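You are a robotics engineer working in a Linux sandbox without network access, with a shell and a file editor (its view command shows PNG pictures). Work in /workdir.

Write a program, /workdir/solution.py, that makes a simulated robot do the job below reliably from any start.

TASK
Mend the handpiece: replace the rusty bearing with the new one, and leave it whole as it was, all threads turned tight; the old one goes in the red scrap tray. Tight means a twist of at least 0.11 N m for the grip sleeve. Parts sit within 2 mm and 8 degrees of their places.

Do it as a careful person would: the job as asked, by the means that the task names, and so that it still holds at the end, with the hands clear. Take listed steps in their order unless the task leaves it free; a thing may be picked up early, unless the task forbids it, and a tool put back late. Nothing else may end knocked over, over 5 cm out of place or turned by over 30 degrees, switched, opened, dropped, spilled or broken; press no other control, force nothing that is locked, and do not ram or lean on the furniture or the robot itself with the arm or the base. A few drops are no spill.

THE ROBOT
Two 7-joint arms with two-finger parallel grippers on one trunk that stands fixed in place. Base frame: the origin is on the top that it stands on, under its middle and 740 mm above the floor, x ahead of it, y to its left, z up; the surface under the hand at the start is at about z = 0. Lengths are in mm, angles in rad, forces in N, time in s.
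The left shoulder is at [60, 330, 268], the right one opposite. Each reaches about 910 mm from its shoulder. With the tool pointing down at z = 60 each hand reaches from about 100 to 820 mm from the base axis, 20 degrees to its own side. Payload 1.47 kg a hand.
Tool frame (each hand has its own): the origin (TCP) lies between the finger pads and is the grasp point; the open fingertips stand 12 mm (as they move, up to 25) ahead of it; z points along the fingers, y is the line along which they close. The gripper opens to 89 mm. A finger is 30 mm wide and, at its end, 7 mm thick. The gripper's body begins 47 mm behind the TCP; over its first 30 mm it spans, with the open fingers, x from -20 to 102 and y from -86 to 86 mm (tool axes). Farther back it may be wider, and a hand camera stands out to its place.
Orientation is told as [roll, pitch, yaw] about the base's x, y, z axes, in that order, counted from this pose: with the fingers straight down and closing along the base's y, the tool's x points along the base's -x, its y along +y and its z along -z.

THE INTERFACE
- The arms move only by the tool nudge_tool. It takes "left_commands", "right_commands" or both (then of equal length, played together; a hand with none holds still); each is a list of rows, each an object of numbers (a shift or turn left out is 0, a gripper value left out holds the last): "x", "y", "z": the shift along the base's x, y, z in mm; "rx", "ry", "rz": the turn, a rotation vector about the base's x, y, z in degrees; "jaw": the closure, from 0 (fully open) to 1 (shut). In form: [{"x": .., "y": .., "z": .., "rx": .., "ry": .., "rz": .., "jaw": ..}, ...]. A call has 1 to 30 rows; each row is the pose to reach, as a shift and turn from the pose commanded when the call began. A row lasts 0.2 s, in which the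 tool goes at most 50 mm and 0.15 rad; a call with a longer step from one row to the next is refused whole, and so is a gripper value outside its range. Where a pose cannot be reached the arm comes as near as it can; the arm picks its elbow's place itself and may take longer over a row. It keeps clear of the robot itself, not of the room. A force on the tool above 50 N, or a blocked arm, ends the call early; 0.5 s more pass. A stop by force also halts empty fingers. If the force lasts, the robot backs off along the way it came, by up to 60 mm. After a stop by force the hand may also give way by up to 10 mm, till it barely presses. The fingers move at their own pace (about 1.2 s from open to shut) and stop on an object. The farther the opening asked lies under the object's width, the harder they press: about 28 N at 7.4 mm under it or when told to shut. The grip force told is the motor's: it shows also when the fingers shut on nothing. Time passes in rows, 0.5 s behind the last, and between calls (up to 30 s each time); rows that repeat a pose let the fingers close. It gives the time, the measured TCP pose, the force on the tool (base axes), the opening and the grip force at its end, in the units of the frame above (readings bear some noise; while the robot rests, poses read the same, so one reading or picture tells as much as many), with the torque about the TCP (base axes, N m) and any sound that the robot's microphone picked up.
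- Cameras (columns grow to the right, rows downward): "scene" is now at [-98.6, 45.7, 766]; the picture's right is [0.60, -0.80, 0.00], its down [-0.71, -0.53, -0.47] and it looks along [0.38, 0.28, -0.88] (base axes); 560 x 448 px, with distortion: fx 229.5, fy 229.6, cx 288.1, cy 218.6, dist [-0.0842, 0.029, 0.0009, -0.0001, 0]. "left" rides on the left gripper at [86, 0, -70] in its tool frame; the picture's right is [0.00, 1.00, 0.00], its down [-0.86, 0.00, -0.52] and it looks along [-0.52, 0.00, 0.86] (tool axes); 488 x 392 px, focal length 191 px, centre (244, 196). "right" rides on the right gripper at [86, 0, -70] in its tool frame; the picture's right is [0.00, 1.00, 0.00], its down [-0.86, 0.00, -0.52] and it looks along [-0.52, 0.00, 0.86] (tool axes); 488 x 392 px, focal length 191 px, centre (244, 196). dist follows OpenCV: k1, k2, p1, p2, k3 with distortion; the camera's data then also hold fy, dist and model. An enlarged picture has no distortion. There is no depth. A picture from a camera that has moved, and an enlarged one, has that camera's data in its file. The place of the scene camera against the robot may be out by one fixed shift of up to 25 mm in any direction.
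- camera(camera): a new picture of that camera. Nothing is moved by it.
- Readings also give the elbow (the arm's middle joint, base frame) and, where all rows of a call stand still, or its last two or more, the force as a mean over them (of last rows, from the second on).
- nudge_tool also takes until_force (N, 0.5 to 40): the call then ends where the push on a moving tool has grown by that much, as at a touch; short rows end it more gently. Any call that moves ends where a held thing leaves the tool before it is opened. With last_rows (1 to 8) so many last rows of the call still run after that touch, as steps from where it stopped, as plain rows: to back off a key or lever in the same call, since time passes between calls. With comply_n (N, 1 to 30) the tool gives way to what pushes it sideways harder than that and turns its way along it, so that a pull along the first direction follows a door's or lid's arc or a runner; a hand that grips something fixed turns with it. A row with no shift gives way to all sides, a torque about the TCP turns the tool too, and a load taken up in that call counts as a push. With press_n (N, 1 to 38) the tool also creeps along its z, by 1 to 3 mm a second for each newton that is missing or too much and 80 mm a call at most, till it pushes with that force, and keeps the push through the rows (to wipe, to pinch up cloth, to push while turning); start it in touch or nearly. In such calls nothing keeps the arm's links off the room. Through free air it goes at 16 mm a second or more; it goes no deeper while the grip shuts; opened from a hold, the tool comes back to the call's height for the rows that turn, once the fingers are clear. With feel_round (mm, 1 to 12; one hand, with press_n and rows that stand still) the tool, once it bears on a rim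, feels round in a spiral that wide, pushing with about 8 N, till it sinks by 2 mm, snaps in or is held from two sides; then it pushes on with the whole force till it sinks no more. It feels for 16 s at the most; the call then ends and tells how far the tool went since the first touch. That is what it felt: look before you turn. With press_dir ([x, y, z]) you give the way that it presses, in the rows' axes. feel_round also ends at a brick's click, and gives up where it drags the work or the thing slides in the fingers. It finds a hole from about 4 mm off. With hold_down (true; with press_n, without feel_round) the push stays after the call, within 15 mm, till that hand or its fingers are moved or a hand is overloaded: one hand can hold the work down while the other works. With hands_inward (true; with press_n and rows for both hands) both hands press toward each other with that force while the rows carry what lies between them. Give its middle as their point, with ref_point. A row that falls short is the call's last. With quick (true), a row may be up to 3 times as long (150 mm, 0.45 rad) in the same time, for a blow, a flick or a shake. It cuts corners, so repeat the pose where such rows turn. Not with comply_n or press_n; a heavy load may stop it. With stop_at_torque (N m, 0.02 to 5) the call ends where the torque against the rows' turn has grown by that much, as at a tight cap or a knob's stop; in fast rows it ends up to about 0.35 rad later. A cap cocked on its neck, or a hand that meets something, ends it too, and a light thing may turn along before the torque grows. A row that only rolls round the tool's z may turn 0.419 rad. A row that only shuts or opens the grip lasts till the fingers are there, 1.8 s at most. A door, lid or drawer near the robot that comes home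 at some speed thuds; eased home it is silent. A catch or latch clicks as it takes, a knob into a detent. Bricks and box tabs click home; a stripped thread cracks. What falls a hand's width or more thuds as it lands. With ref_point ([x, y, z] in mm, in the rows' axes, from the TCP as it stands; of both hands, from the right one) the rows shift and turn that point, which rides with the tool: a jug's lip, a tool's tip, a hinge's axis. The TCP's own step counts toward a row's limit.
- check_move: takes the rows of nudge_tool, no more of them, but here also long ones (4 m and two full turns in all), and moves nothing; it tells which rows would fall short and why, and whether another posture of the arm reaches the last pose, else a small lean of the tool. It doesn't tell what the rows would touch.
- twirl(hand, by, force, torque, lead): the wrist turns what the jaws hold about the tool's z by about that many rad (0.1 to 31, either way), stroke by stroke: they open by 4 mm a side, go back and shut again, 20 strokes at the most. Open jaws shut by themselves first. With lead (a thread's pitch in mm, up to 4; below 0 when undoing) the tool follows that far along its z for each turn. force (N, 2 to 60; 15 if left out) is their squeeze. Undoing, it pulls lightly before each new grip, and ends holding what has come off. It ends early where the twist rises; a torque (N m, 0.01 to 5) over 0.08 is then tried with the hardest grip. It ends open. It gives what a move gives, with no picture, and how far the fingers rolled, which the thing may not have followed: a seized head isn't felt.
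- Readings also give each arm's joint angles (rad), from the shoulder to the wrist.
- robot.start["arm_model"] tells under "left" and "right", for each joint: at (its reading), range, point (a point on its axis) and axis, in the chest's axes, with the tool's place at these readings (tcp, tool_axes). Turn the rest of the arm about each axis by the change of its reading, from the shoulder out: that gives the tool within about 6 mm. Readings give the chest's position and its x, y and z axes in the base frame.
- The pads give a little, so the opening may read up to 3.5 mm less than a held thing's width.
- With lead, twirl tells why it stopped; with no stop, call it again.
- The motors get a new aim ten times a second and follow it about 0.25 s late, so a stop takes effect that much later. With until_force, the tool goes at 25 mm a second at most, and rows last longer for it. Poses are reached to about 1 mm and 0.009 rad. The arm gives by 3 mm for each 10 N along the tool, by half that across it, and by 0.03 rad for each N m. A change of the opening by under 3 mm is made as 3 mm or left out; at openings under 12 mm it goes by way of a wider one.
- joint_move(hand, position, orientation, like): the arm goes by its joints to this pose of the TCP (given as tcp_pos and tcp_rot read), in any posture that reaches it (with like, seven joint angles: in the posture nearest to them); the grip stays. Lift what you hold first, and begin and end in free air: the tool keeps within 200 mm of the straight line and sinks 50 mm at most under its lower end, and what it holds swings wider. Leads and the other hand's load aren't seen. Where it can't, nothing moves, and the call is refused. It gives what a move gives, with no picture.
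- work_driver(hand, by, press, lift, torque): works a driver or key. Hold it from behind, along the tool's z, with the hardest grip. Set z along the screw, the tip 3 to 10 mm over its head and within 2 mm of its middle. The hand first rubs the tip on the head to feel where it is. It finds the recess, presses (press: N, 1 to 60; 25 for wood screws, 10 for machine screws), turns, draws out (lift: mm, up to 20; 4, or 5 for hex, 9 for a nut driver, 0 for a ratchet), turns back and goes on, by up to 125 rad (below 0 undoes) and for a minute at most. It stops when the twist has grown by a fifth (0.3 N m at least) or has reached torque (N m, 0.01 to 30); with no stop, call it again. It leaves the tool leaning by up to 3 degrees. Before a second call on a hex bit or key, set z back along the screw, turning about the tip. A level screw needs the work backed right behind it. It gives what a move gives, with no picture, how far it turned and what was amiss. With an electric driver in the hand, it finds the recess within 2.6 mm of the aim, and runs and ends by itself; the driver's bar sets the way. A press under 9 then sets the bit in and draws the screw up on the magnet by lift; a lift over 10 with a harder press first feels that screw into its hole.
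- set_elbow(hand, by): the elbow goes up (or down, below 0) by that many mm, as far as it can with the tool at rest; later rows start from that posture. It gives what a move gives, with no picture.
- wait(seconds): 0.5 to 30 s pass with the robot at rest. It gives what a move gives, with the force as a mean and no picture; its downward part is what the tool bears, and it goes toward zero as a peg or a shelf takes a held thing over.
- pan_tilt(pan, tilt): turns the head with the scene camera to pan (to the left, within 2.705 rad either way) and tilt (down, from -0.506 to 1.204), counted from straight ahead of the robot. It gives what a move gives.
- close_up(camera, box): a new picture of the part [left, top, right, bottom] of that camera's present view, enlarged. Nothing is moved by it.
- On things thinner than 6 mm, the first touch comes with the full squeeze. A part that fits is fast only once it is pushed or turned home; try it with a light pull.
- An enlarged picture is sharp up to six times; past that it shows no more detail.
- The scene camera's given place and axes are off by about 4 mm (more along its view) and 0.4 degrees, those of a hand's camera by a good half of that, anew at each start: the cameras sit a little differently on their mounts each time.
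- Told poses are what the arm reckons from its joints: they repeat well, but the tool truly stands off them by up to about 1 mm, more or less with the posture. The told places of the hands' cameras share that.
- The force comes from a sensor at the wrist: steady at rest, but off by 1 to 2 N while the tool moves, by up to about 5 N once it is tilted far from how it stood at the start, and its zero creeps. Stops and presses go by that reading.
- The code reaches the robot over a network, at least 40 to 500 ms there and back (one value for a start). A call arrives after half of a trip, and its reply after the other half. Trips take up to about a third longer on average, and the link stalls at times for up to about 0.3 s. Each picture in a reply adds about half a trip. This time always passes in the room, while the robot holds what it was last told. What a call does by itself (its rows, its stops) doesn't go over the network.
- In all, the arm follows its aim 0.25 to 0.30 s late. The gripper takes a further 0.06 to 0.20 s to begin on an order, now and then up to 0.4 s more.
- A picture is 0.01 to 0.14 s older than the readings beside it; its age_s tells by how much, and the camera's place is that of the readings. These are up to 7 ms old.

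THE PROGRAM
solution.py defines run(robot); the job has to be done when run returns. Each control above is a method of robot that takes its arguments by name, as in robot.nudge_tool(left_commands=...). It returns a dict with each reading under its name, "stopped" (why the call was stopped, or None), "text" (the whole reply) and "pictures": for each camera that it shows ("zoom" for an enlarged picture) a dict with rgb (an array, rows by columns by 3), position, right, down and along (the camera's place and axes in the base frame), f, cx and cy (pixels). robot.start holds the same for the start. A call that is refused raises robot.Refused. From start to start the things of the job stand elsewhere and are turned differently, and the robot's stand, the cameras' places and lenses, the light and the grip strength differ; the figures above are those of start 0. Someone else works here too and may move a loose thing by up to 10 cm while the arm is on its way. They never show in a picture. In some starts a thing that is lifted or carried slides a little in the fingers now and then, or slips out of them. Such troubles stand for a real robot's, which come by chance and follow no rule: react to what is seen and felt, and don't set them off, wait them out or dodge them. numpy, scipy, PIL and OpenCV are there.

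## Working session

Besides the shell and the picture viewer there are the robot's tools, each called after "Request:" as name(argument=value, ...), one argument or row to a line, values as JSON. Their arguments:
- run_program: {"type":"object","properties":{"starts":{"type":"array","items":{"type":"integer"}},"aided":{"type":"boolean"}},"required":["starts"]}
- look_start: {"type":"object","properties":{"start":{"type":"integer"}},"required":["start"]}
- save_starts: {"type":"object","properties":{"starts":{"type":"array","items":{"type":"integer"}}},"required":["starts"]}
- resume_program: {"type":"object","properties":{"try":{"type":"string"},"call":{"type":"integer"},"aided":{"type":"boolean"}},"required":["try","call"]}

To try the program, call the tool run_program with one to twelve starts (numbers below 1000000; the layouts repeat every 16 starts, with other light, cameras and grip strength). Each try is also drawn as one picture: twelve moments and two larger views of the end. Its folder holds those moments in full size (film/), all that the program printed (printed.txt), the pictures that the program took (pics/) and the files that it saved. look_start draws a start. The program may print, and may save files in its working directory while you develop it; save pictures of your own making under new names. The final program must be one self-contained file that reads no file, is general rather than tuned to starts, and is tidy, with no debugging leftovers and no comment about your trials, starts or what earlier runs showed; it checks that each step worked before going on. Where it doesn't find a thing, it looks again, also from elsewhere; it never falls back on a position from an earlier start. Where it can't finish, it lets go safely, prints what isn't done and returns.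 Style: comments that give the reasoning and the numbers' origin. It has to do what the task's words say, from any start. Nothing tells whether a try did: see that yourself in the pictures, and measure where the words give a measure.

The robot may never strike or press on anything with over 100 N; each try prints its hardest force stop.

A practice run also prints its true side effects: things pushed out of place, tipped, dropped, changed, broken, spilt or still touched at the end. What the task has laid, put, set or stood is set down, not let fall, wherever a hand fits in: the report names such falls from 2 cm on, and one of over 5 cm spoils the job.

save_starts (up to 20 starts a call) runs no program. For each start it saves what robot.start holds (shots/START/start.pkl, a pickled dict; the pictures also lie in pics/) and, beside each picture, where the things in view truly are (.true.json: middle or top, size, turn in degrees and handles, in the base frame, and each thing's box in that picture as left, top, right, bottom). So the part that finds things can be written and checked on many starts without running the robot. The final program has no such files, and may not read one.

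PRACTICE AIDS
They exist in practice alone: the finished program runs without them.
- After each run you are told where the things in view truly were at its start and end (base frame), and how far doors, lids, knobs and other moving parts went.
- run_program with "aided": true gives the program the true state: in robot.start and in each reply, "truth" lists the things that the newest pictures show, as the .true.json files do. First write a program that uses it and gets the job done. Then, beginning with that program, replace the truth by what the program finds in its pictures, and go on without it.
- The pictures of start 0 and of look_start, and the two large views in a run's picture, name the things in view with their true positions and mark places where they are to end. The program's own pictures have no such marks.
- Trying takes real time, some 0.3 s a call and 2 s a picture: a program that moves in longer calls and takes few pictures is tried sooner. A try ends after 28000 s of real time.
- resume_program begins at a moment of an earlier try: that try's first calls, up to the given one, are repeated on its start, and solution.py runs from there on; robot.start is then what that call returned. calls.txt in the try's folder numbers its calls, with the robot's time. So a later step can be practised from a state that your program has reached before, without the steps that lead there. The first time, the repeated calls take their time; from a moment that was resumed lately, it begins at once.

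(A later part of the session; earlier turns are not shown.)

```bash
cd /workdir; cat src/f_job.py
```

```text
# ------------------------------------------------------------------------------------------------
# The job. The handpiece stands upright in a bolted holder. Its parts come off upward in the order
# bur, dust cap, grip sleeve, collar, bearing, and go on again the other way round.
# ------------------------------------------------------------------------------------------------

class Part:
    def __init__(self, name, shape, seat, lead, width, rests=0, handle=0, ways=None):
        self.name, self.shape = name, shape
        self.seat = seat        # the height of its foot on the handpiece
        self.lead = lead        # how far its foot stands ahead of the TCP when it is held
        self.width = width      # the opening that the fingers read on it
        self.rests = rests      # how far above its seat it stays till it is screwed or pressed home
        self.handle = handle    # how far past its middle it is gripped when it has fallen
        # The ways in which it can come to rest: the tilt of its axis and the height of its middle.
        self.ways = ways or [(0, shape.height / 2), (math.pi / 2, shape.radius)]
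        self.long = shape.height > 4 * shape.radius
        self.centred = [(shape, -shape.height / 2 * UP)]

    def judge(self, views, pose):
        """Any straight edge passes for the bur's shank, so the blue band on it must show as well."""
        if self.shape is CUTTER:
            # The band is 5 to 7 mm past the middle.
            blues = [view.blueness(pose(np.outer(np.arange(-14, 12), UP))) for view in views]
            bands = [blue[18:23].max() - max(np.median(blue[:14]), blue[-1]) for blue in blues]
            pose.match += np.clip(np.mean(bands) - 0.2, -0.4, 0.1) * 2
        return pose


# Each lead gives the deepest grip that keeps the pads on the part alone and the fingertips off what lies under it.
BUR = Part('bur', CUTTER, 143, 48, 5.0, handle=18, ways=[(1.525, 2.4)])
CAP = Part('dust cap', NOSE, 151, 25.5, 12.6, 1, ways=[(0, 5), (math.pi / 2, 6.4), (2.2, 6.8), (math.pi, 5)])
SLEEVE = Part('grip sleeve', TUBE, 86, 36, 23.2, 3, handle=4, ways=[(0, 32), (1.62, 11.3)])
COLLAR = Part('collar', BRASS_RING, 129, 25.5, 11.8)
OLD = Part('rusty bearing', RUSTY_RING, 124, 19, 12.5)
NEW = Part('new bearing', SEALED_RING, 124, 19, 12.7)

SPINDLE_TOP = 161.0
BAND, HEAD = 31.0, 44.0    # how far the bur's blue band and the widest place of its head are from its tip
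BEARING_PEG, SPARE_PEG, BUR_BLOCK = np.array([[-22.0, -16, 0], [22, -16, 0], [0, 20, 0]])   # on the board
BOARD_TOP, PEG_SHOULDER, BLOCK_TOP, TRAY_FLOOR = 10.0, 18.0, 26.0, 4.0    # the block's hole ends at the board's top
BOARD = [(PLATE, np.zeros(3)), (BLOCK, BUR_BLOCK), (FUNNEL, BUR_BLOCK), (PEG, SPARE_PEG), (PEG, BEARING_PEG)]
HOMES = {NEW: at(BEARING_PEG, PEG_SHOULDER), BUR: at(BUR_BLOCK, BOARD_TOP)}    # their feet on the board
TRAVEL = 238.0    # TCP height: the fingertips clear the bur by 18 mm, and a held bur the spindle by 29 mm
LOW = 110.0       # TCP height: the fingertips clear the tallest loose part by 20 mm
STROKE = 2.9      # the wrist's turn in one stroke on the sleeve
PADS = np.array([0.0, 0.0, 20.0])    # where the pads take a small part, in the tool's frame
STEEP = 0.5       # the hand leans more than this only to right a fallen part
TIP_OVER = -0.95  # a ring that lay on its side, let go at this lean, is 20 degrees past its tipping point

# The hand as points in the tool's frame, from boxes: x from, x to, half width, and the z of the front.
HAND = np.array([(x, y, front - behind)
                 for least, most, side, front in ((-15, 15, 30, FINGERTIP), (-15, 15, 42, 5), (-12, 12, 68, -8),
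                                                  (-40, 40, 53, -47), (0, 113, 20, -60))
                 for x in np.linspace(least, most, 2 + (most - least) // 12)
                 for y in np.linspace(-side, side, 2 + side // 6) for behind in (0, 30)])
WRIST = np.array([at(55 * toward(k * math.pi / 6), -behind) for k in range(12) for behind in range(130, 390, 25)])


def alone(shape):
    return [(shape, np.zeros(3))]


class Bench:
    """Where things are, and how the hand gets to them."""

    def __init__(self, robot):
        self.arms = [Arm(robot, 'left'), Arm(robot, 'right')]
        self.arm = None                 # the arm at work; the other one waits out of the way
        self.stand = self.axis = None   # the handpiece's measured pose, and its axis as last seen
        self.board = self.tray = None
        self.plan = self.clear = None   # a plan of the bench, and the free room at each of its cells
        self.back = None                # the x at which the bare bench ends and the leaflet stands
        self.barred = []                # places and bearings at which the hand has met something
        self.mounted = [OLD, COLLAR, SLEEVE, CAP, BUR]
        self.on_board = {NEW: HOMES[NEW]}    # part: its foot in the board's frame
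        self.parked = {}                     # part: where its foot was last seen
        self.lost_at = None                  # where to begin looking for a part that is in none of these

    def rest(self, arm):
        """Put an arm high up at its own side."""
        azimuth = arm.sign * math.radians(80)
        arm.jump(at(arm.shoulder + 380 * toward(azimuth), 450), azimuth)

    def rise(self, height=TRAVEL):
        arm = self.arm
        if arm.aim[2] < height - 1:
            arm.move(at(arm.aim, height))
        if lean_of(arm.aim_tool) < -STEEP:
            arm.move(arm.aim, facing(bearing_of(arm.aim_tool)))

    def use(self, arm, place, bearing, lean=0.0):
        """Bring an arm high over a place, after sending the other away."""
        if arm is not self.arm:
            self.rest(self.arms[1 - self.arms.index(arm)])
        self.arm = arm
        arm.jump(at(place, 400), bearing, lean)

    def travel(self, place, tool, height=TRAVEL):
        """Go over everything to above a place. A steep lean is taken up only there, as the wrist sweeps wide."""
        arm = self.arm
        self.rise(height)
        if abs(arm.joints[2]) > 1.7:    # left to itself, the elbow wanders till a joint is at its end
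            azimuth, distance = arm.polar(arm.aim)
            high = at(arm.shoulder + np.clip(distance, 250, 500) * toward(azimuth), 400)
            arm.swing(high, facing(azimuth))
            arm.jump(high, azimuth)
        steep = lean_of(tool) < -STEEP
        arm.swing(at(place, height), facing(bearing_of(tool)) if steep else tool)
        if steep:
            arm.settle(at(place, height), tool)

    def touch(self, height, step=0.8, force=3.0):
        """Go down to a TCP height. Returns the height at which something was met, or None."""
        arm = self.arm
        reached = arm.move(at(arm.aim, height), step=step, rest=1, until_force=force)
        if arm.fell_short():
            raise Trouble('the hand does not reach down to %s' % np.round(at(arm.tcp, height)))
        return None if reached else arm.tcp[2]

    def barring(self, reason):
        """The trouble of having met something; the hand will face another way here next time."""
        self.barred.append((self.arm.tcp, bearing_of(self.arm.tool)))
        return Trouble(reason)

    def descend(self, place, tool):
        """Bring the TCP down to a place: briskly where the air is known to be free, else feeling its way."""
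        arm, known = self.arm, self.obstacles(place)
        room = self.room(place, tool, known[known[:, 3] > 40])
        if room < -8:
            raise Trouble('there is no room for the hand at %s' % np.round(place))
        arm.move(at(place, arm.aim[2]), tool)
        if room > 8 and arm.aim[2] > LOW:
            arm.move(at(place, max(place[2], LOW)))
        if self.touch(place[2], step=5, force=8) is not None:
            raise self.barring('the hand met something on its way down to %s' % np.round(place))

    def loose(self):
        """The feet of the parts that stand on the bench, on the board or in the tray."""
        return {**self.parked, **{part: self.board(foot) for part, foot in self.on_board.items()}}

    def lost(self, part):
        return part not in self.mounted and part not in self.loose()

    def lose(self, part, place):
        """Strike a part from the record of where things are."""
        self.mounted = [other for other in self.mounted if other is not part]
        self.on_board.pop(part, None)
        self.parked.pop(part, None)
        self.lost_at = at(place, 0)

    def ground(self, place):
        """The height of what a loose part would rest on at a place."""
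        for pose, shape, height in ((self.board, PLATE, BOARD_TOP), (self.tray, TRAY, TRAY_FLOOR)):
            if (np.abs((place - pose.origin) @ pose.axes)[:2] < shape.half).all():
                return height
        return 0.0

    def obstacles(self, place):
        """What stands about, as upright cylinders (x, y, radius, height), save what is at the place, if any."""
        things = [(self.axis, 56, 12), (self.axis, 36, 55), (self.axis, 13, 150), (self.axis, 7, 195)]
        things += [(np.zeros(2), 60, 900)] + [(arm.shoulder, 65, 900) for arm in self.arms]
        # The leaflet leans back by 30 degrees.
        things += [((self.back + z / 2 + 5000, self.axis[1]), 5000, z + 45) for z in range(0, 270, 45)]
        things += [(foot, part.shape.radius, foot[2] + part.shape.height) for part, foot in self.loose().items()]
        things += [(self.board(BUR_BLOCK), 14, BLOCK_TOP)]
        things += [(self.board(peg), 5, PEG.height) for peg in (SPARE_PEG, BEARING_PEG)]
        things += [(point, 2, TRAY.height) for point in self.tray(TRAY.edges(None)[0][::2])]
        return np.array([(*centre[:2], radius, height) for centre, radius, height in things
                         if place is None or apart(centre, place) > 12])

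    def room(self, place, tool, known):
        """How far the hand stays from obstacles with the TCP at a place, up to 30 mm; less if out of reach."""
        body = place + np.vstack([HAND, WRIST]) @ tool.T
        beside = np.linalg.norm(body[:, None, :2] - known[:, :2], axis=-1) - known[:, 2]
        return min(np.maximum(beside, 3 * (body[:, 2:] - known[:, 3])).min(), 30) - 5 * self.arm.strain(place, tool)

    def best_tool(self, place, choices, lean=None, gaps=None):
        """The tool's axes for working with the TCP at a place, out of choices of (the wrist's roll, its worth):
        within reach, with room for the hand, and leaning no more than that takes. Worth counts like mm of room."""
        azimuth, known = self.arm.polar(place)[0], self.obstacles(place)
        barred = [bearing - azimuth for spot, bearing in self.barred if apart(spot, place) < 20]

        def merit(roll, worth, lean):
            tool = facing(azimuth + roll, lean)
            room = self.room(place, tool, known)
            worth += room + 4 * min(room, 0) - 150 * lean - 50 * sum(abs(wrap(roll - other)) < 0.4 for other in barred)
            if gaps:
                # A plan tells no heights. Most things are low, but keep the camera off them if it can be.
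                hand = place + HAND @ tool.T
                worth += gaps(hand[hand[:, 2] < 45]).min(initial=20) + 10 * np.mean(gaps(hand) > 10)
            return worth

        leans = np.arange(0, 0.41, 0.04) if lean is None else [lean]
        roll, worth, lean = max(((*choice, lean) for choice in choices for lean in leans), key=lambda c: merit(*c))
        LOG('stance', place, roll, lean, worth, merit(roll, worth, lean) + 150 * lean - worth, self.room(place, facing(azimuth + roll, lean), known))
        return facing(azimuth + roll, lean)

    def stance(self, place, liked=None, lean=None, gaps=None):
        """The best tool for a place, facing as liked if that is about as good."""
        liked = 0 if liked is None else np.clip(wrap(liked - self.arm.polar(place)[0]), -2.3, 2.3)
        rolls = np.r_[liked, np.linspace(-2.3, 2.3, 31)]
        if lean is not None and lean < -STEEP:
            # The wrist then reaches only to the sides; the arm's own side is the emptier one.
            liked, rolls = -self.arm.sign * math.pi / 2, rolls[np.abs(rolls) > 1.2]
        return self.best_tool(place, [(roll, -2 * abs(roll - liked)) for roll in rolls], lean, gaps)

    def see_around(self, place):
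        return Plan(self.arm.look(place, 170), place, 150, 0)

    def handpiece(self):
        return ([(MOTOR, np.zeros(3)), (SPINDLE, np.zeros(3))]
                + [(part.shape, part.seat * UP) for part in self.mounted])

    def survey(self):
        """Look over the bench from one place after another till all three things are found."""
        left, right = self.arms
        for arm, place, bearing in ((right, (300, 100), 180), (left, (330, 420), 150), (left, (260, 130), -140),
                                    (right, (330, -150), 140), (right, (330, -420), -150), (left, (200, 600), 170)):
            # Leaning back by 0.35 rad, the camera looks almost straight down.
            self.use(arm, place, math.radians(bearing), -0.35)
            plan = Plan(arm.look(), place, 400)
            # A leaflet shows the holder too, so a teal patch counts only if a handpiece stands on it.
            for patch in plan.find('holder', 3):
                if self.axis is None and patch.match > 0.15:
                    view = arm.look(at(patch.origin, 110), 110)
                    found = fit(view, self.handpiece(), Pose(patch.origin), [16, 16, 0, 0, 0, 0])
                    LOG('holder', patch.origin, patch.match, found.origin, found.match)
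                    self.axis = found.origin if found.match > 0.3 else None
            for name in ('board', 'tray'):
                found, known = plan.find(name)[0], getattr(self, name)
                LOG(name, found.origin, found.match)
                if found.match > 0.55 and (known is None or found.match > known.match):
                    setattr(self, name, found)
            if self.axis is not None and apart(self.axis, place) < 220 and self.plan is None:
                self.plan, self.clear = plan, plan.bench(self.axis)
                behind = (self.clear > 25) & (np.abs(plan.places[..., 1] - self.axis[1]) < 100)
                self.back = plan.places[behind][:, 0].max(initial=self.axis[0] + 150) + 25
            if self.plan and self.board and self.tray:
                self.board = self.fit_board(self.board)
                return
        raise Trouble('the handpiece, the parts board and the scrap tray were not all found')

    def fit_board(self, rough):
        """The board's exact pose. Its outline is nearly square, so all four quarter turns are tried."""
        view = self.arm.look(at(rough.origin, 10), 70)
        pieces = BOARD + ([(SEALED_RING, self.on_board[NEW])] if NEW in self.on_board else [])
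        fits = [fit(view, pieces, rough.moved(np.r_[0, 0, 0, k * math.pi / 2 * UP]), [10, 10, 0, 0, 0, 0.2])
                for k in range(4)]
        LOG('board fits', np.array([f.match for f in fits]))
        return max(fits, key=lambda found: found.match)

    def measure_camera(self):
        """Find the camera's mounting error and the handpiece's axis together, from views all round.

        Rolling the wrist swings the error about while the handpiece stays, which tells them apart.
        The arm nearer to the handpiece does the job: it is the stiffer one there.
        """
        arm, views = min(self.arms, key=lambda a: a.polar(self.axis)[1]), []
        azimuth = arm.polar(self.axis)[0]
        self.use(arm, self.axis, azimuth)
        arm.swing(at(self.axis, 260), facing(azimuth - 2.0))
        arm.fingers(70)
        pose = fit(arm.look(at(self.axis, 130), 60), self.handpiece(), Pose(self.axis), [16, 16, 0, 0, 0, 0])
        LOG('first', pose.origin, pose.match)
        if pose.match < 0.25:
            raise Trouble('the handpiece is not where it was seen')
        for roll, height in ((-2.0, 205), (-1.2, 165), (-0.4, 240), (0.4, 205), (1.2, 165), (2.0, 240)):
            arm.swing(at(pose.origin, height), facing(azimuth + roll))
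            views.append(arm.look(at(pose.origin, 160), 30 if height > 200 else 42))
        # Each view's own fit gives a start; the mounting error makes them differ by a few mm.
        fits = [fit(view, self.handpiece(), pose, [12, 12, 0, 0, 0, 0]) for view in views]
        pixels = [view.project(found(SPINDLE_TOP * UP)) for view, found in zip(views, fits)]
        LOG('fits', np.array([np.r_[f.origin[:2], f.match] for f in fits]))

        def scatter(values):
            for view in views:
                view.remount(np.r_[values[2:], 0, 0, 0])
            return np.r_[np.concatenate([view.project(at(values, SPINDLE_TOP)) - pixel
                                         for view, pixel in zip(views, pixels)]), values[2:] / 2]

        rough = least_squares(scatter, np.r_[pose.origin[:2], 0, 0, 0], loss='soft_l1').x
        pose, mount = refine(views, self.handpiece(), Pose(at(rough, 0)), [1, 1, 0.5, 0.002, 0.002, 0], 5,
                             np.r_[rough[2:], 0, 0, 0])
        LOG('mount', rough, pose.origin, 1000 * pose.axes[:2, 2], pose.match, mount[:3], 1000 * mount[3:])
        if pose.match < 0.35:
            raise Trouble('the camera could not be measured against the handpiece')
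        arm.mount, self.stand, self.axis = mount, pose, at(pose(SPINDLE_TOP * UP), 0)

    def see_axis(self):
        """Look where the spindle's top is; the arm's own error changes a little with its posture."""
        view = self.arm.look(self.stand((SPINDLE_TOP - 6) * UP), 20)
        found = fit(view, self.handpiece(), self.stand, [2, 2, 0, 0, 0, 0])
        LOG('axis', found(SPINDLE_TOP * UP) - self.stand(SPINDLE_TOP * UP), found.match)
        self.axis = at((found if found.match > 0.4 else self.stand)(SPINDLE_TOP * UP), 0)

    def see_height(self, part, low, high):
        """The height of a part's foot on the spindle, looked for between two heights; None if not seen."""
        middle, half = (low + high) / 2, (high - low) / 2
        view = self.arm.look(at(self.axis, middle + part.shape.height / 2), 0.45 * part.shape.height + 0.7 * half + 12)
        shape = part.shape.above(SPINDLE_TOP + 2 - part.seat) if part is BUR else part.shape
        upright = turn(bearing_of(view.tool) * UP)    # its x points to the camera
        found = fit(view, alone(shape), Pose(at(self.axis, middle), upright), [0, 0.6, half, 0, 0, 0])
        LOG('height', part.name, found.origin - self.axis, found.match)
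        # The sleeve's bare nose looks half like the cap.
        return found.origin[2] if found.match > (0.55 if part is CAP else 0.3) else None

    def lookouts(self, place):
        """Take the hand to one viewpoint after another: over a place, from other sides, then around it."""
        azimuth = self.arm.polar(place)[0]
        around = [(place + far * toward(azimuth + k * math.pi / 3), 0) for far in (140, 300) for k in range(6)]
        for spot, roll in [(place, -1.6), (place, 1.6)] + around:
            spot = self.arm.within_reach(spot)
            tool = facing(self.arm.polar(spot)[0] + roll)
            if self.room(at(spot, TRAVEL), tool, self.obstacles(spot)) > 0:
                try:
                    self.travel(spot, tool)
                except Trouble:    # the robot's own body may be in the way; the next viewpoint will do
                    if self.arm.emptied():
                        raise
                else:
                    yield spot

    def go_over(self, name, offset, height, lean=None):
        """Go over a point of the board or of the tray, which someone may have moved meanwhile.

        Returns the point and the tool's axes for working there with the TCP at a height.
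        """
        def see(centre):
            found = Plan(self.arm.look(at(centre, 8), 190), centre, 170, 10).find(name)[0]
            LOG(name, 'again', found.origin, found.match)
            if found.match > 0.45:
                setattr(self, name, self.fit_board(found) if name == 'board' else found)
            return found.match > 0.45

        for _ in range(4):
            place = getattr(self, name)(offset)
            tool = self.stance(at(place, height), lean=lean)
            self.travel(place, tool)
            if not see(place) and not any(see(spot) for spot in self.lookouts(place)):
                break
            if apart(getattr(self, name)(offset), place) < 7 and apart(self.arm.aim, place) < 3:
                return getattr(self, name)(offset), tool
        raise Trouble('the %s was not found' % name)

    def see_block(self):
        """The board's pose anew, from a close look at the block for the bur."""
        view = self.arm.look(at(self.board(BUR_BLOCK), BLOCK_TOP), 28)
        found = fit(view, BOARD[:4], self.board, [4, 4, 0, 0, 0, 0.04])
        LOG('block', found(BUR_BLOCK) - self.board(BUR_BLOCK), found.match)
        if found.match < 0.28:
            raise Trouble('the board is not where it was')
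        self.board = found
        return found

    def see_standing(self, part, foot, span):
        """The foot of a part that stands upright within a span of a place; None if it is not seen."""
        view = self.arm.look(foot + part.shape.height / 2 * UP, 0.4 * part.shape.height + span + 10)
        shape = part.shape.above(BLOCK_TOP + 4 - BOARD_TOP) if part is BUR else part.shape
        found = fit(view, alone(shape), Pose(foot), [span, span, 0, 0, 0, 0])
        LOG('standing', part.name, found.origin, found.origin - foot, found.match)
        return found.origin if found.match > (0.35 if part is BUR else 0.5) else None

    def resting_fits(self, view, part, place, span):
        """Fits of a part's middle within a span of a place, in every way that it can rest; the best first."""
        fits = []
        for tilt, height in part.ways:
            lying = math.sin(tilt) > 0.1
            for yaw in np.arange(12 if lying else 1) * math.pi / 6:
                start = Pose(at(place, self.ground(place) + height), turn(yaw * UP), tilt=tilt)
                free = [span, min(span, 14), 0, 0, 0, 0.27] if lying else [span, span, 0, 0, 0, 0]
                fits.append(part.judge([view], fit(view, part.centred, start, free)))
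        return sorted(fits, key=lambda pose: -pose.match)

    def see_resting(self, part, place):
        """The pose of a loose part's middle from three sides: one view can't tell which way a ring faces."""
        spot, views = self.arm.within_reach(place), []
        for roll in (-1.5, 0, 1.5):
            tool = facing(self.arm.polar(spot)[0] + roll)
            self.travel(spot, tool)
            if apart(spot, self.axis) > 20 and self.room(at(spot, LOW), tool, self.obstacles(spot)) > 8:
                self.arm.move(at(spot, LOW), rest=1)
            views.append(self.arm.look(place, 0.5 * part.shape.height + 12))
        starts = [pose for view in views for pose in self.resting_fits(view, part, place, 6)[:5]]
        doubt = [2, 2, 2, 0.03, 0.1, 0.2]
        fits = [part.judge(views, refine(views, part.centred, pose, doubt, 7)[0]) for pose in starts]
        found = max(fits, key=lambda pose: pose.match)
        LOG('RESTING', part.name, found.origin, found.axes[:, 2], found.match, np.array([f.match for f in fits]))
        return found

    def search_for(self, part, place):
        """Find a loose part among the specks around a place. Returns the pose of its middle."""
        known = [*self.obstacles(None), *[(x, y, 2, BOARD_TOP) for x, y, _ in self.board(PLATE.edges(None)[0])]]
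        for spot in self.lookouts(place):
            fits = []
            for speck in Plan(self.arm.look(spot, 190), spot, 170, 5).specks(7, known):
                close = self.arm.look(at(speck, 6), 0.9 * part.shape.height + 16)
                fits.append(self.resting_fits(close, part, speck, 6 + part.shape.height / 2)[0])
                LOG('speck', speck, fits[-1].origin, fits[-1].match)
                if fits[-1].match > 0.62:
                    break
            # A fit may have strayed onto a known part nearby, and one ring is much like another.
            fits = [pose for pose in fits if pose.match > 0.42
                    and all(apart(pose.origin, thing) > thing[2] + 1 for thing in self.obstacles(None))]
            for rough in sorted(fits, key=lambda pose: -pose.match)[:2]:
                found = self.see_resting(part, rough.origin)
                if found.match > (0.5 if part.long else 0.47):    # straight edges are common
                    return found
                known.append((*rough.origin[:2], 8, 5))
        raise Trouble('the %s was not found' % part.name)

    def choose_spot(self, part, lean=0.0, across=False):
        """Look for a bare spot to put a part on. Returns it and the tool's axes there, which may be asked
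        to face across the way to the handpiece."""
        for _ in range(5):
            spot = self.free_spot(part)
            place, way = at(spot, part.lead), self.axis - spot
            liked = math.atan2(way[0], -way[1]) if across else None
            self.travel(spot, facing(bearing_of(self.stance(place, liked, lean))))
            plan = self.see_around(spot)
            # The smallest part shows in about a hundred cells, the tip of the hand's shadow in a few.
            if plan.things()[plan.gap_to(spot) < 26].sum() < 20:
                return spot, self.stance(place, liked, lean, plan.gaps([(*spot[:2], 20, 0)]))
            self.avoid(spot)
        raise Trouble('no place was found for the %s' % part.name)

    def avoid(self, spot):
        self.clear = np.minimum(self.clear, self.plan.gap_to(spot) - 15)

    def free_spot(self, part):
        """A bare place near the handpiece, with room for the hand all round and well within its reach."""
        gap_to = self.plan.gap_to
        wants = [(self.clear, 50), (gap_to(self.axis), 115), (gap_to(self.board.origin), 105),
                 (gap_to(self.tray.origin), 95), (gap_to(np.zeros(2)), 190), (self.back - self.plan.places[..., 0], 60)]
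        wants += [(gap_to(arm.shoulder), 240) for arm in self.arms] + [(-gap_to(self.arm.shoulder), -600)]
        wants += [(gap_to(foot), 90 if SLEEVE in (part, other) else 60) for other, foot in self.parked.items()]
        cost = (gap_to(self.axis) + sum(8 * np.maximum(least - value, 0) for value, least in wants)
                + 1000 * (self.clear < 25))
        LOG('spot cost', float(cost.min()), self.plan.places[np.unravel_index(cost.argmin(), cost.shape)])
        return at(self.plan.places[np.unravel_index(cost.argmin(), cost.shape)], 0)
```

```bash
cd /workdir; cat src/a_head.py src/b_shapes.py src/c_vision.py
```

```text
"""Replace the rusty bearing of a dental handpiece and put the handpiece together again.

Lengths are in mm, forces in N, angles in rad. Heights count from the bench top.
"""
import itertools
import math

import cv2
import numpy as np
from scipy.optimize import least_squares
from scipy.spatial.transform import Rotation

UP = np.array([0.0, 0.0, 1.0])
FINGERTIP = 25.0    # the fingertips stand this far ahead of the TCP at openings up to 26 mm


class Trouble(Exception):
    """A step could not be done."""


def turn(vector):
    """The rotation matrix of a rotation vector."""
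    return Rotation.from_rotvec(vector).as_matrix()


def turn_vector(matrix):
    return Rotation.from_matrix(matrix).as_rotvec()


def wrap(angle):
    return (angle + math.pi) % (2 * math.pi) - math.pi


def unit(vectors):
    return vectors / np.linalg.norm(vectors, axis=-1, keepdims=True)


def at(place, height):
    return np.array([place[0], place[1], height], float)


def toward(bearing):
    return np.array([math.cos(bearing), math.sin(bearing), 0.0])


def apart(a, b):
    """The distance between two places, seen from above."""
    return math.hypot(a[0] - b[0], a[1] - b[1])


# ------------------------------------------------------------------------------------------------
# Shapes. Each gives the edges that an eye would see, as points and tangents in its own frame.
# The sizes are the parts' own, as measured in enlarged pictures.
# ------------------------------------------------------------------------------------------------

class Turned:
    """A part of revolution that stands on its origin."""

    def __init__(self, outline, bore, circles):
        self.z, self.r = np.array(outline, float).T      # (height, outer radius) from the foot up
        self.bore = bore                                 # radius of the hole through it
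        self.circles = circles                           # (height, radius) of its sharp edges
        self.height, self.radius = self.z[-1], self.r.max()

    def above(self, height):
        """The part without what lies under a height."""
        outline = [(height, np.interp(height, self.z, self.r))] + [p for p in zip(self.z, self.r) if p[0] > height]
        return Turned(outline, self.bore, [circle for circle in self.circles if circle[0] >= height])

    def edges(self, eye):
        points, tangents = [], []
        for z, r in self.circles:
            a = np.linspace(0, 2 * math.pi, int(12 + 8 * r), endpoint=False)
            points.append(np.c_[r * np.cos(a), r * np.sin(a), np.full_like(a, z)])
            tangents.append(np.c_[-np.sin(a), np.cos(a), 0 * a])
        # The outline against the background: where the line of sight grazes the surface.
        z = np.arange(self.z[0] + 0.4, self.height - 0.3, max(0.7, self.height / 45))
        r = np.interp(z, self.z, self.r)
        slope = (np.interp(z + 0.2, self.z, self.r) - np.interp(z - 0.2, self.z, self.r)) / 0.4
        cosine = (r + slope * (eye[2] - z)) / max(math.hypot(eye[0], eye[1]), 1e-3)
        z, r, slope, cosine = (v[np.abs(cosine) < 0.95] for v in (z, r, slope, cosine))
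        for side in (-1, 1):
            a = math.atan2(eye[1], eye[0]) + side * np.arccos(cosine)
            points.append(np.c_[r * np.cos(a), r * np.sin(a), z])
            tangents.append(unit(np.c_[slope * np.cos(a), slope * np.sin(a), np.ones_like(a)]))
        return np.vstack(points), np.vstack(tangents)

    def contains(self, points):
        r = np.hypot(points[..., 0], points[..., 1])
        outer = np.interp(points[..., 2], self.z, self.r, left=0, right=0)
        return (r < outer - 0.12) & (r > self.bore)


class Slab:
    """A block with cut corners that stands on its origin; only its upper rim shows well."""

    def __init__(self, length, width, height, corner):
        self.half, self.height, self.corner = np.array([length, width]) / 2, height, corner

    def edges(self, eye):
        (u, v), c = self.half, self.corner
        ring = np.array([(u, v - c), (u - c, v), (c - u, v), (-u, v - c),
                         (-u, c - v), (c - u, -v), (u - c, -v), (u, c - v)])
        points, tangents = [], []
        for a, b in zip(ring, np.roll(ring, -1, axis=0)):
            count = max(1, round(24 * np.linalg.norm(b - a) / (u + v)))
            for share in (np.arange(count) + 0.5) / count:
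                points.append(at(a + share * (b - a), self.height))
                tangents.append(at(unit(b - a), 0))
        return np.array(points), np.array(tangents)

    def contains(self, points):
        flat = np.abs(points[..., :2])
        return ((flat < self.half - 0.2).all(-1) & (flat.sum(-1) < self.half.sum() - self.corner - 0.2)
                & (points[..., 2] > 0) & (points[..., 2] < self.height - 0.2))


MOTOR = Turned([(50, 13), (86, 13), (86.01, 8.25), (92, 8.25), (92.01, 6.2), (97, 6.2), (97.01, 4.65),
                (124, 4.65)], 0, [(86, 13), (124, 4.65)])
SPINDLE = Turned([(124, 3), (160.5, 3), (161, 2.5)], 0, [(160.5, 3), (161, 2.5), (161, 1.9)])
RUSTY_RING = Turned([(0, 6.1), (0.4, 6.5), (4.6, 6.5), (5, 6.1)], 3.0, [(0.4, 6.5), (5, 6.15), (5, 3.3)])
SEALED_RING = Turned([(0, 6.1), (0.4, 6.5), (4.6, 6.5), (5, 6.1)], 3.0,
                     [(0.4, 6.5), (5, 6.15), (5, 5.55), (5, 4.2)])
BRASS_RING = Turned([(0, 5.6), (0.4, 6), (7.6, 6), (8, 5.6)], 3.1, [(0.4, 6), (7.6, 6), (8, 5.55), (8, 3.7)])
TUBE = Turned([(0, 12.3), (20, 12), (28, 11.5), (40, 10.75), (52, 9.5), (64, 7.0)], 3.2,
              [(0, 12.3), (64, 7.0), (64, 3.4)])
NOSE = Turned([(0, 6.4), (8, 6.4), (10, 4.9)], 3.1, [(0, 3.8), (0.1, 6.4), (10, 4.9), (10, 3.2)])
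CUTTER = Turned([(0, 1.175), (39, 1.175), (41, 2.5), (44, 3.2), (47, 3.0), (50, 2.0), (52, 0.5)], 0,
                [(30, 1.175), (32, 1.175)])
TIP = Turned([(0, 0.9), (0.3, 1.175), (7, 1.175)], 0, [(0.3, 1.175)])    # the end of the bur's shank
PLATE = Slab(83.4, 75.4, 8, 4)
BLOCK = Slab(19.4, 19.4, 26, 3)
FUNNEL = Turned([(25.9, 0), (26, 0)], 0, [(26, 3.5)])
PEG = Turned([(8, 4.5), (18, 4.5), (18.01, 2.5), (23, 2.5)], 0, [(18, 4.5), (23, 2.5)])
TRAY = Slab(90, 70, 20, 3)


# ------------------------------------------------------------------------------------------------
# Seeing: pictures, and shapes fitted to their edges.
# ------------------------------------------------------------------------------------------------

MOUNT_DOUBT = np.array([2.0] * 3 + [0.003] * 3)    # a hand camera sits about 2 mm and 0.25 degrees off


class View:
    """An enlarged picture of a hand camera, with the tool's pose and the camera's mounting error."""

    def __init__(self, picture, arm):
        self.rgb = np.asarray(picture['rgb'], np.float32)
        self.focal, self.centre = picture['f'], np.array([picture['cx'], picture['cy']]) - 0.5
        # The camera's pose is reckoned from the tool's, as it is the tool that must meet what is seen.
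        self.tcp, self.tool, self.opening = arm.tcp, arm.tool, arm.opening
        self.lens, self.lens_axes = arm.lens, arm.lens_axes
        self.remount(arm.mount)
        # The square root evens out the grain between dark and bright places.
        self.tone = cv2.GaussianBlur(np.sqrt(self.rgb + 4), (0, 0), 1.0)
        gx, gy = (cv2.Sobel(self.tone, cv2.CV_32F, *order) / 8 for order in ((1, 0), (0, 1)))
        power = (gx * gx + gy * gy).sum(-1)
        self.grain = math.sqrt(max(np.median(power), 1e-4))
        # Edge directions as doubled angles, so that dark-to-light and light-to-dark count alike,
        # and scaled by the contrast around, so that faint edges count nearly as much as bold ones.
        self.grainlines = (np.dstack([(gx * gx - gy * gy).sum(-1), 2 * (gx * gy).sum(-1)])
                           / (cv2.GaussianBlur(power, (0, 0), 2.5) + (2.5 * self.grain) ** 2)[..., None])

    def remount(self, mount):
        """Correct the told camera pose by a shift and a turn in the tool's axes."""
        self.eye = self.tcp + self.tool @ (self.lens + mount[:3])
        self.axes = self.tool @ turn(mount[3:]) @ self.lens_axes

    def project(self, points):
        local = (points - self.eye) @ self.axes
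        return self.centre + self.focal * local[..., :2] / np.maximum(local[..., 2:], 1)

    def inside(self, pixels, margin=0):
        size = np.array(self.rgb.shape[1::-1])
        return ((pixels >= margin) & (pixels <= size - 1 - margin)).all(-1)

    def blueness(self, points):
        """Log B/R of the colours at points."""
        colours = np.log(sample(self.tone, self.project(points)[None])[0])
        return 2 * (colours[:, 2] - colours[:, 0])    # twice, as the tone is a square root

    def in_fingers(self, points):
        """Whether points lie in the fingers (30 wide, 9 thick at the tip, thicker behind) or their pads."""
        x, y, z = np.moveaxis((points - self.tcp) @ self.tool, -1, 0)
        side = np.abs(y) - self.opening / 2
        return (np.abs(x) < 15) & (z < FINGERTIP) & (side > -0.4) & (side < 9 + 0.5 * (FINGERTIP - z))

    def behind_fingers(self, points):
        """Whether far points lie in the part of the picture that the fingers take up."""
        x, y, z = np.moveaxis((points - self.eye) @ self.tool, -1, 0)
        scale = (FINGERTIP - self.lens[2]) / np.maximum(z, 1)    # to where the rays pass the fingertips
        ahead = self.lens[0] + scale * x - 18
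        return (ahead < 0) & (np.abs(scale * y) < self.opening / 2 + 16 - ahead)

    def outline(self, points, tangents):
        """The pixels of edge points and the normals of the edges there."""
        pixels = self.project(points)
        along = unit(self.project(points + 0.05 * tangents) - pixels + 1e-9)
        return pixels, np.c_[-along[:, 1], along[:, 0]]

    def snap(self, pixels, normals, reach):
        """How far along its normal the nearest clear edge lies from each pixel, and how clear it is."""
        steps = np.arange(-reach - 1.5, reach + 1.6, 0.5)
        along = np.c_[normals[:, 1], -normals[:, 0]]
        line = pixels[:, None] + steps[:, None] * normals[:, None]
        tone = sum(sample(self.tone, line + k * along[:, None]) for k in (-2, 0, 2)) / 3
        slope = np.linalg.norm(tone[:, 2:] - tone[:, :-2], axis=-1)
        middle = slope[:, 1:-1]
        peaks = middle * ((middle >= slope[:, :-2]) & (middle > slope[:, 2:]))
        best = np.argmax(peaks * np.exp(-(steps[2:-2] / reach) ** 2), axis=1)
        rows = np.arange(len(pixels))
        before, top, after = (slope[rows, best + k] for k in (0, 1, 2))
        fine = np.clip((after - before) / np.maximum(2 * (2 * top - before - after), 1e-6), -0.5, 0.5)
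        peak = peaks[rows, best]
        return steps[best + 2] + 0.5 * fine, peak ** 2 / (peak ** 2 + (2 * self.grain) ** 2)


def sample(image, pixels):
    pixels = pixels.astype(np.float32)
    return cv2.remap(image, pixels[..., 0], pixels[..., 1], cv2.INTER_LINEAR, borderMode=cv2.BORDER_REPLICATE)


def doubled(normals):
    return np.c_[normals[:, 0] ** 2 - normals[:, 1] ** 2, 2 * normals[:, 0] * normals[:, 1]]


class Pose:
    """Where a thing stands and how it is turned; `match` tells how well it fitted a picture.

    A fallen thing is tilted about the y of its frame, so that the frame can stay level.
    """

    def __init__(self, origin, frame=None, match=0.0, tilt=0.0):
        self.origin = np.array(origin, float)
        self.frame = np.eye(3) if frame is None else frame
        self.axes = self.frame @ turn([0, tilt, 0]) if tilt else self.frame
        self.match, self.tilt = match, tilt

    def __call__(self, points):
        return self.origin + np.asarray(points, float) @ self.axes.T

    def moved(self, step):
        """Shifted along and turned about the axes of its frame."""
        return Pose(self.origin + self.frame @ step[:3], self.frame @ turn(step[3:]), tilt=self.tilt)

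    def edges(self, pieces, view):
        """The edges of the pieces that show in the view, in the pieces' own frame."""
        eye = (view.eye - self.origin) @ self.axes
        found = [(shape.edges(eye - offset), offset) for shape, offset in pieces]
        points = np.vstack([p + offset for (p, _), offset in found])
        tangents = np.vstack([t for (_, t), _ in found])
        rays = points + np.geomspace(0.3, 300, 110)[:, None, None] * unit(eye - points)
        hidden = [shape.contains(rays - offset) for shape, offset in pieces] + [view.in_fingers(self(rays))]
        shown = ~np.any(hidden, axis=(0, 1)) & view.inside(view.project(self(points)), 4)
        return points[shown], tangents[shown]

    def outline(self, edges, view):
        return view.outline(self(edges[0]), edges[1] @ self.axes.T)


def agreement(view, pieces, pose):
    """The share of the pieces' outline that runs along edges of the picture: 0 by chance, 1 at best."""
    pixels, normals = pose.outline(pose.edges(pieces, view), view)
    if len(pixels) < 20:
        return 0.0
    lines = sample(view.grainlines, pixels[None])[0]
    return float(np.clip((lines * doubled(normals)).sum(-1), -1, 1).mean())


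def search(view, pieces, pose, span, keep=4):
    """The likeliest poses within +-span (shifts, turns) of a pose, by trying a lattice of them."""
    edges = pose.edges(pieces, view)
    if len(edges[0]) < 20:
        return []
    edges = tuple(e[::1 + len(e) // 250] for e in edges)
    pixels = view.project(pose(edges[0]))
    # The lattice is as fine in pixels along each free direction, with about 8000 points at most.
    travel = np.array([np.linalg.norm(view.project(pose.moved(step)(edges[0])) - pixels, axis=1).mean()
                       for step in np.diag(span)])
    pitch = 2.0
    while np.prod(2 * np.ceil(travel / pitch - 1e-6) + 1) > 8000:
        pitch *= 1.15
    ticks = [np.linspace(-s, s, 2 * int(np.ceil(t / pitch - 1e-6)) + 1) for s, t in zip(span, travel)]
    shifts = np.array(list(itertools.product(*ticks[:3])))
    lines = cv2.GaussianBlur(view.grainlines, (0, 0), 0.5 * pitch)
    steps, scores = [], []
    for rotation in itertools.product(*ticks[3:]):
        turned = pose.moved(np.r_[0, 0, 0, rotation])
        normals = turned.outline(edges, view)[1]
        tried = view.project(turned(edges[0]) + (shifts @ pose.frame.T)[:, None])
        scores.append((sample(lines, tried) * doubled(normals)).sum((1, 2)))
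        steps.append(np.c_[shifts, np.tile(rotation, (len(shifts), 1))])
    steps, scores = np.vstack(steps), np.concatenate(scores)
    cells = steps * travel / np.maximum(span, 1e-9) / pitch
    found = []
    while len(found) < keep and np.isfinite(scores).any():
        best = np.argmax(scores)
        found.append((pose.moved(steps[best]), pitch))
        scores[np.abs(cells - cells[best]).max(1) < 2.5] = -np.inf
    return found


def refine(views, pieces, pose, sigma, reach, mount=None):
    """Draw a pose onto the edges near its outline; sigma is its doubt (0 holds a direction fixed).

    Given a guess at the camera's mounting error, that is solved for too and returned with the pose.
    """
    sigma = np.r_[sigma, MOUNT_DOUBT * (mount is not None)]
    free = sigma > 0
    state = np.zeros(12)

    def apply(values):
        state[free] = values * sigma[free]
        if mount is not None:
            for view in views:
                view.remount(state[6:])
        return pose.moved(state[:6])

    def misfit(values):
        now = apply(values)
        gaps = [((view.project(now(points)) - goals) * normals).sum(1) * weights
                for view, points, goals, normals, weights in pairs]
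        return np.r_[np.concatenate(gaps), values]

    values = np.r_[np.zeros(6), np.zeros(6) if mount is None else mount / MOUNT_DOUBT][free]
    for window in (reach, max(reach / 2, 2.5), 2.5, 2.0, 2.0):
        now, pairs = apply(values), []
        for view in views:
            edges = now.edges(pieces, view)
            if len(edges[0]) >= 20:
                pixels, normals = now.outline(edges, view)
                gap, clear = view.snap(pixels, normals, window)
                # Far edges are likely other things' edges. Neighbouring points err alike, so each
                # counts as good to only about 3 px.
                weights = clear / np.hypot(1, 2 * gap / window) / 3
                pairs.append((view, edges[0], pixels + gap[:, None] * normals, normals, weights))
        if pairs:
            values = least_squares(misfit, values, method='lm', max_nfev=40).x
    result = apply(values)
    result.match = float(np.mean([agreement(view, pieces, result) for view in views]))
    return result, state[6:]


def fit(view, pieces, pose, span):
    """The pose within +-span (shifts, turns) at which the pieces fit the view best."""
    span = np.array(span, float)
    fits = [refine([view], pieces, start, span, 1.5 * pitch)[0] for start, pitch in search(view, pieces, pose, span)]
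    return max(fits, key=lambda found: found.match, default=pose.moved(np.zeros(6)))
```

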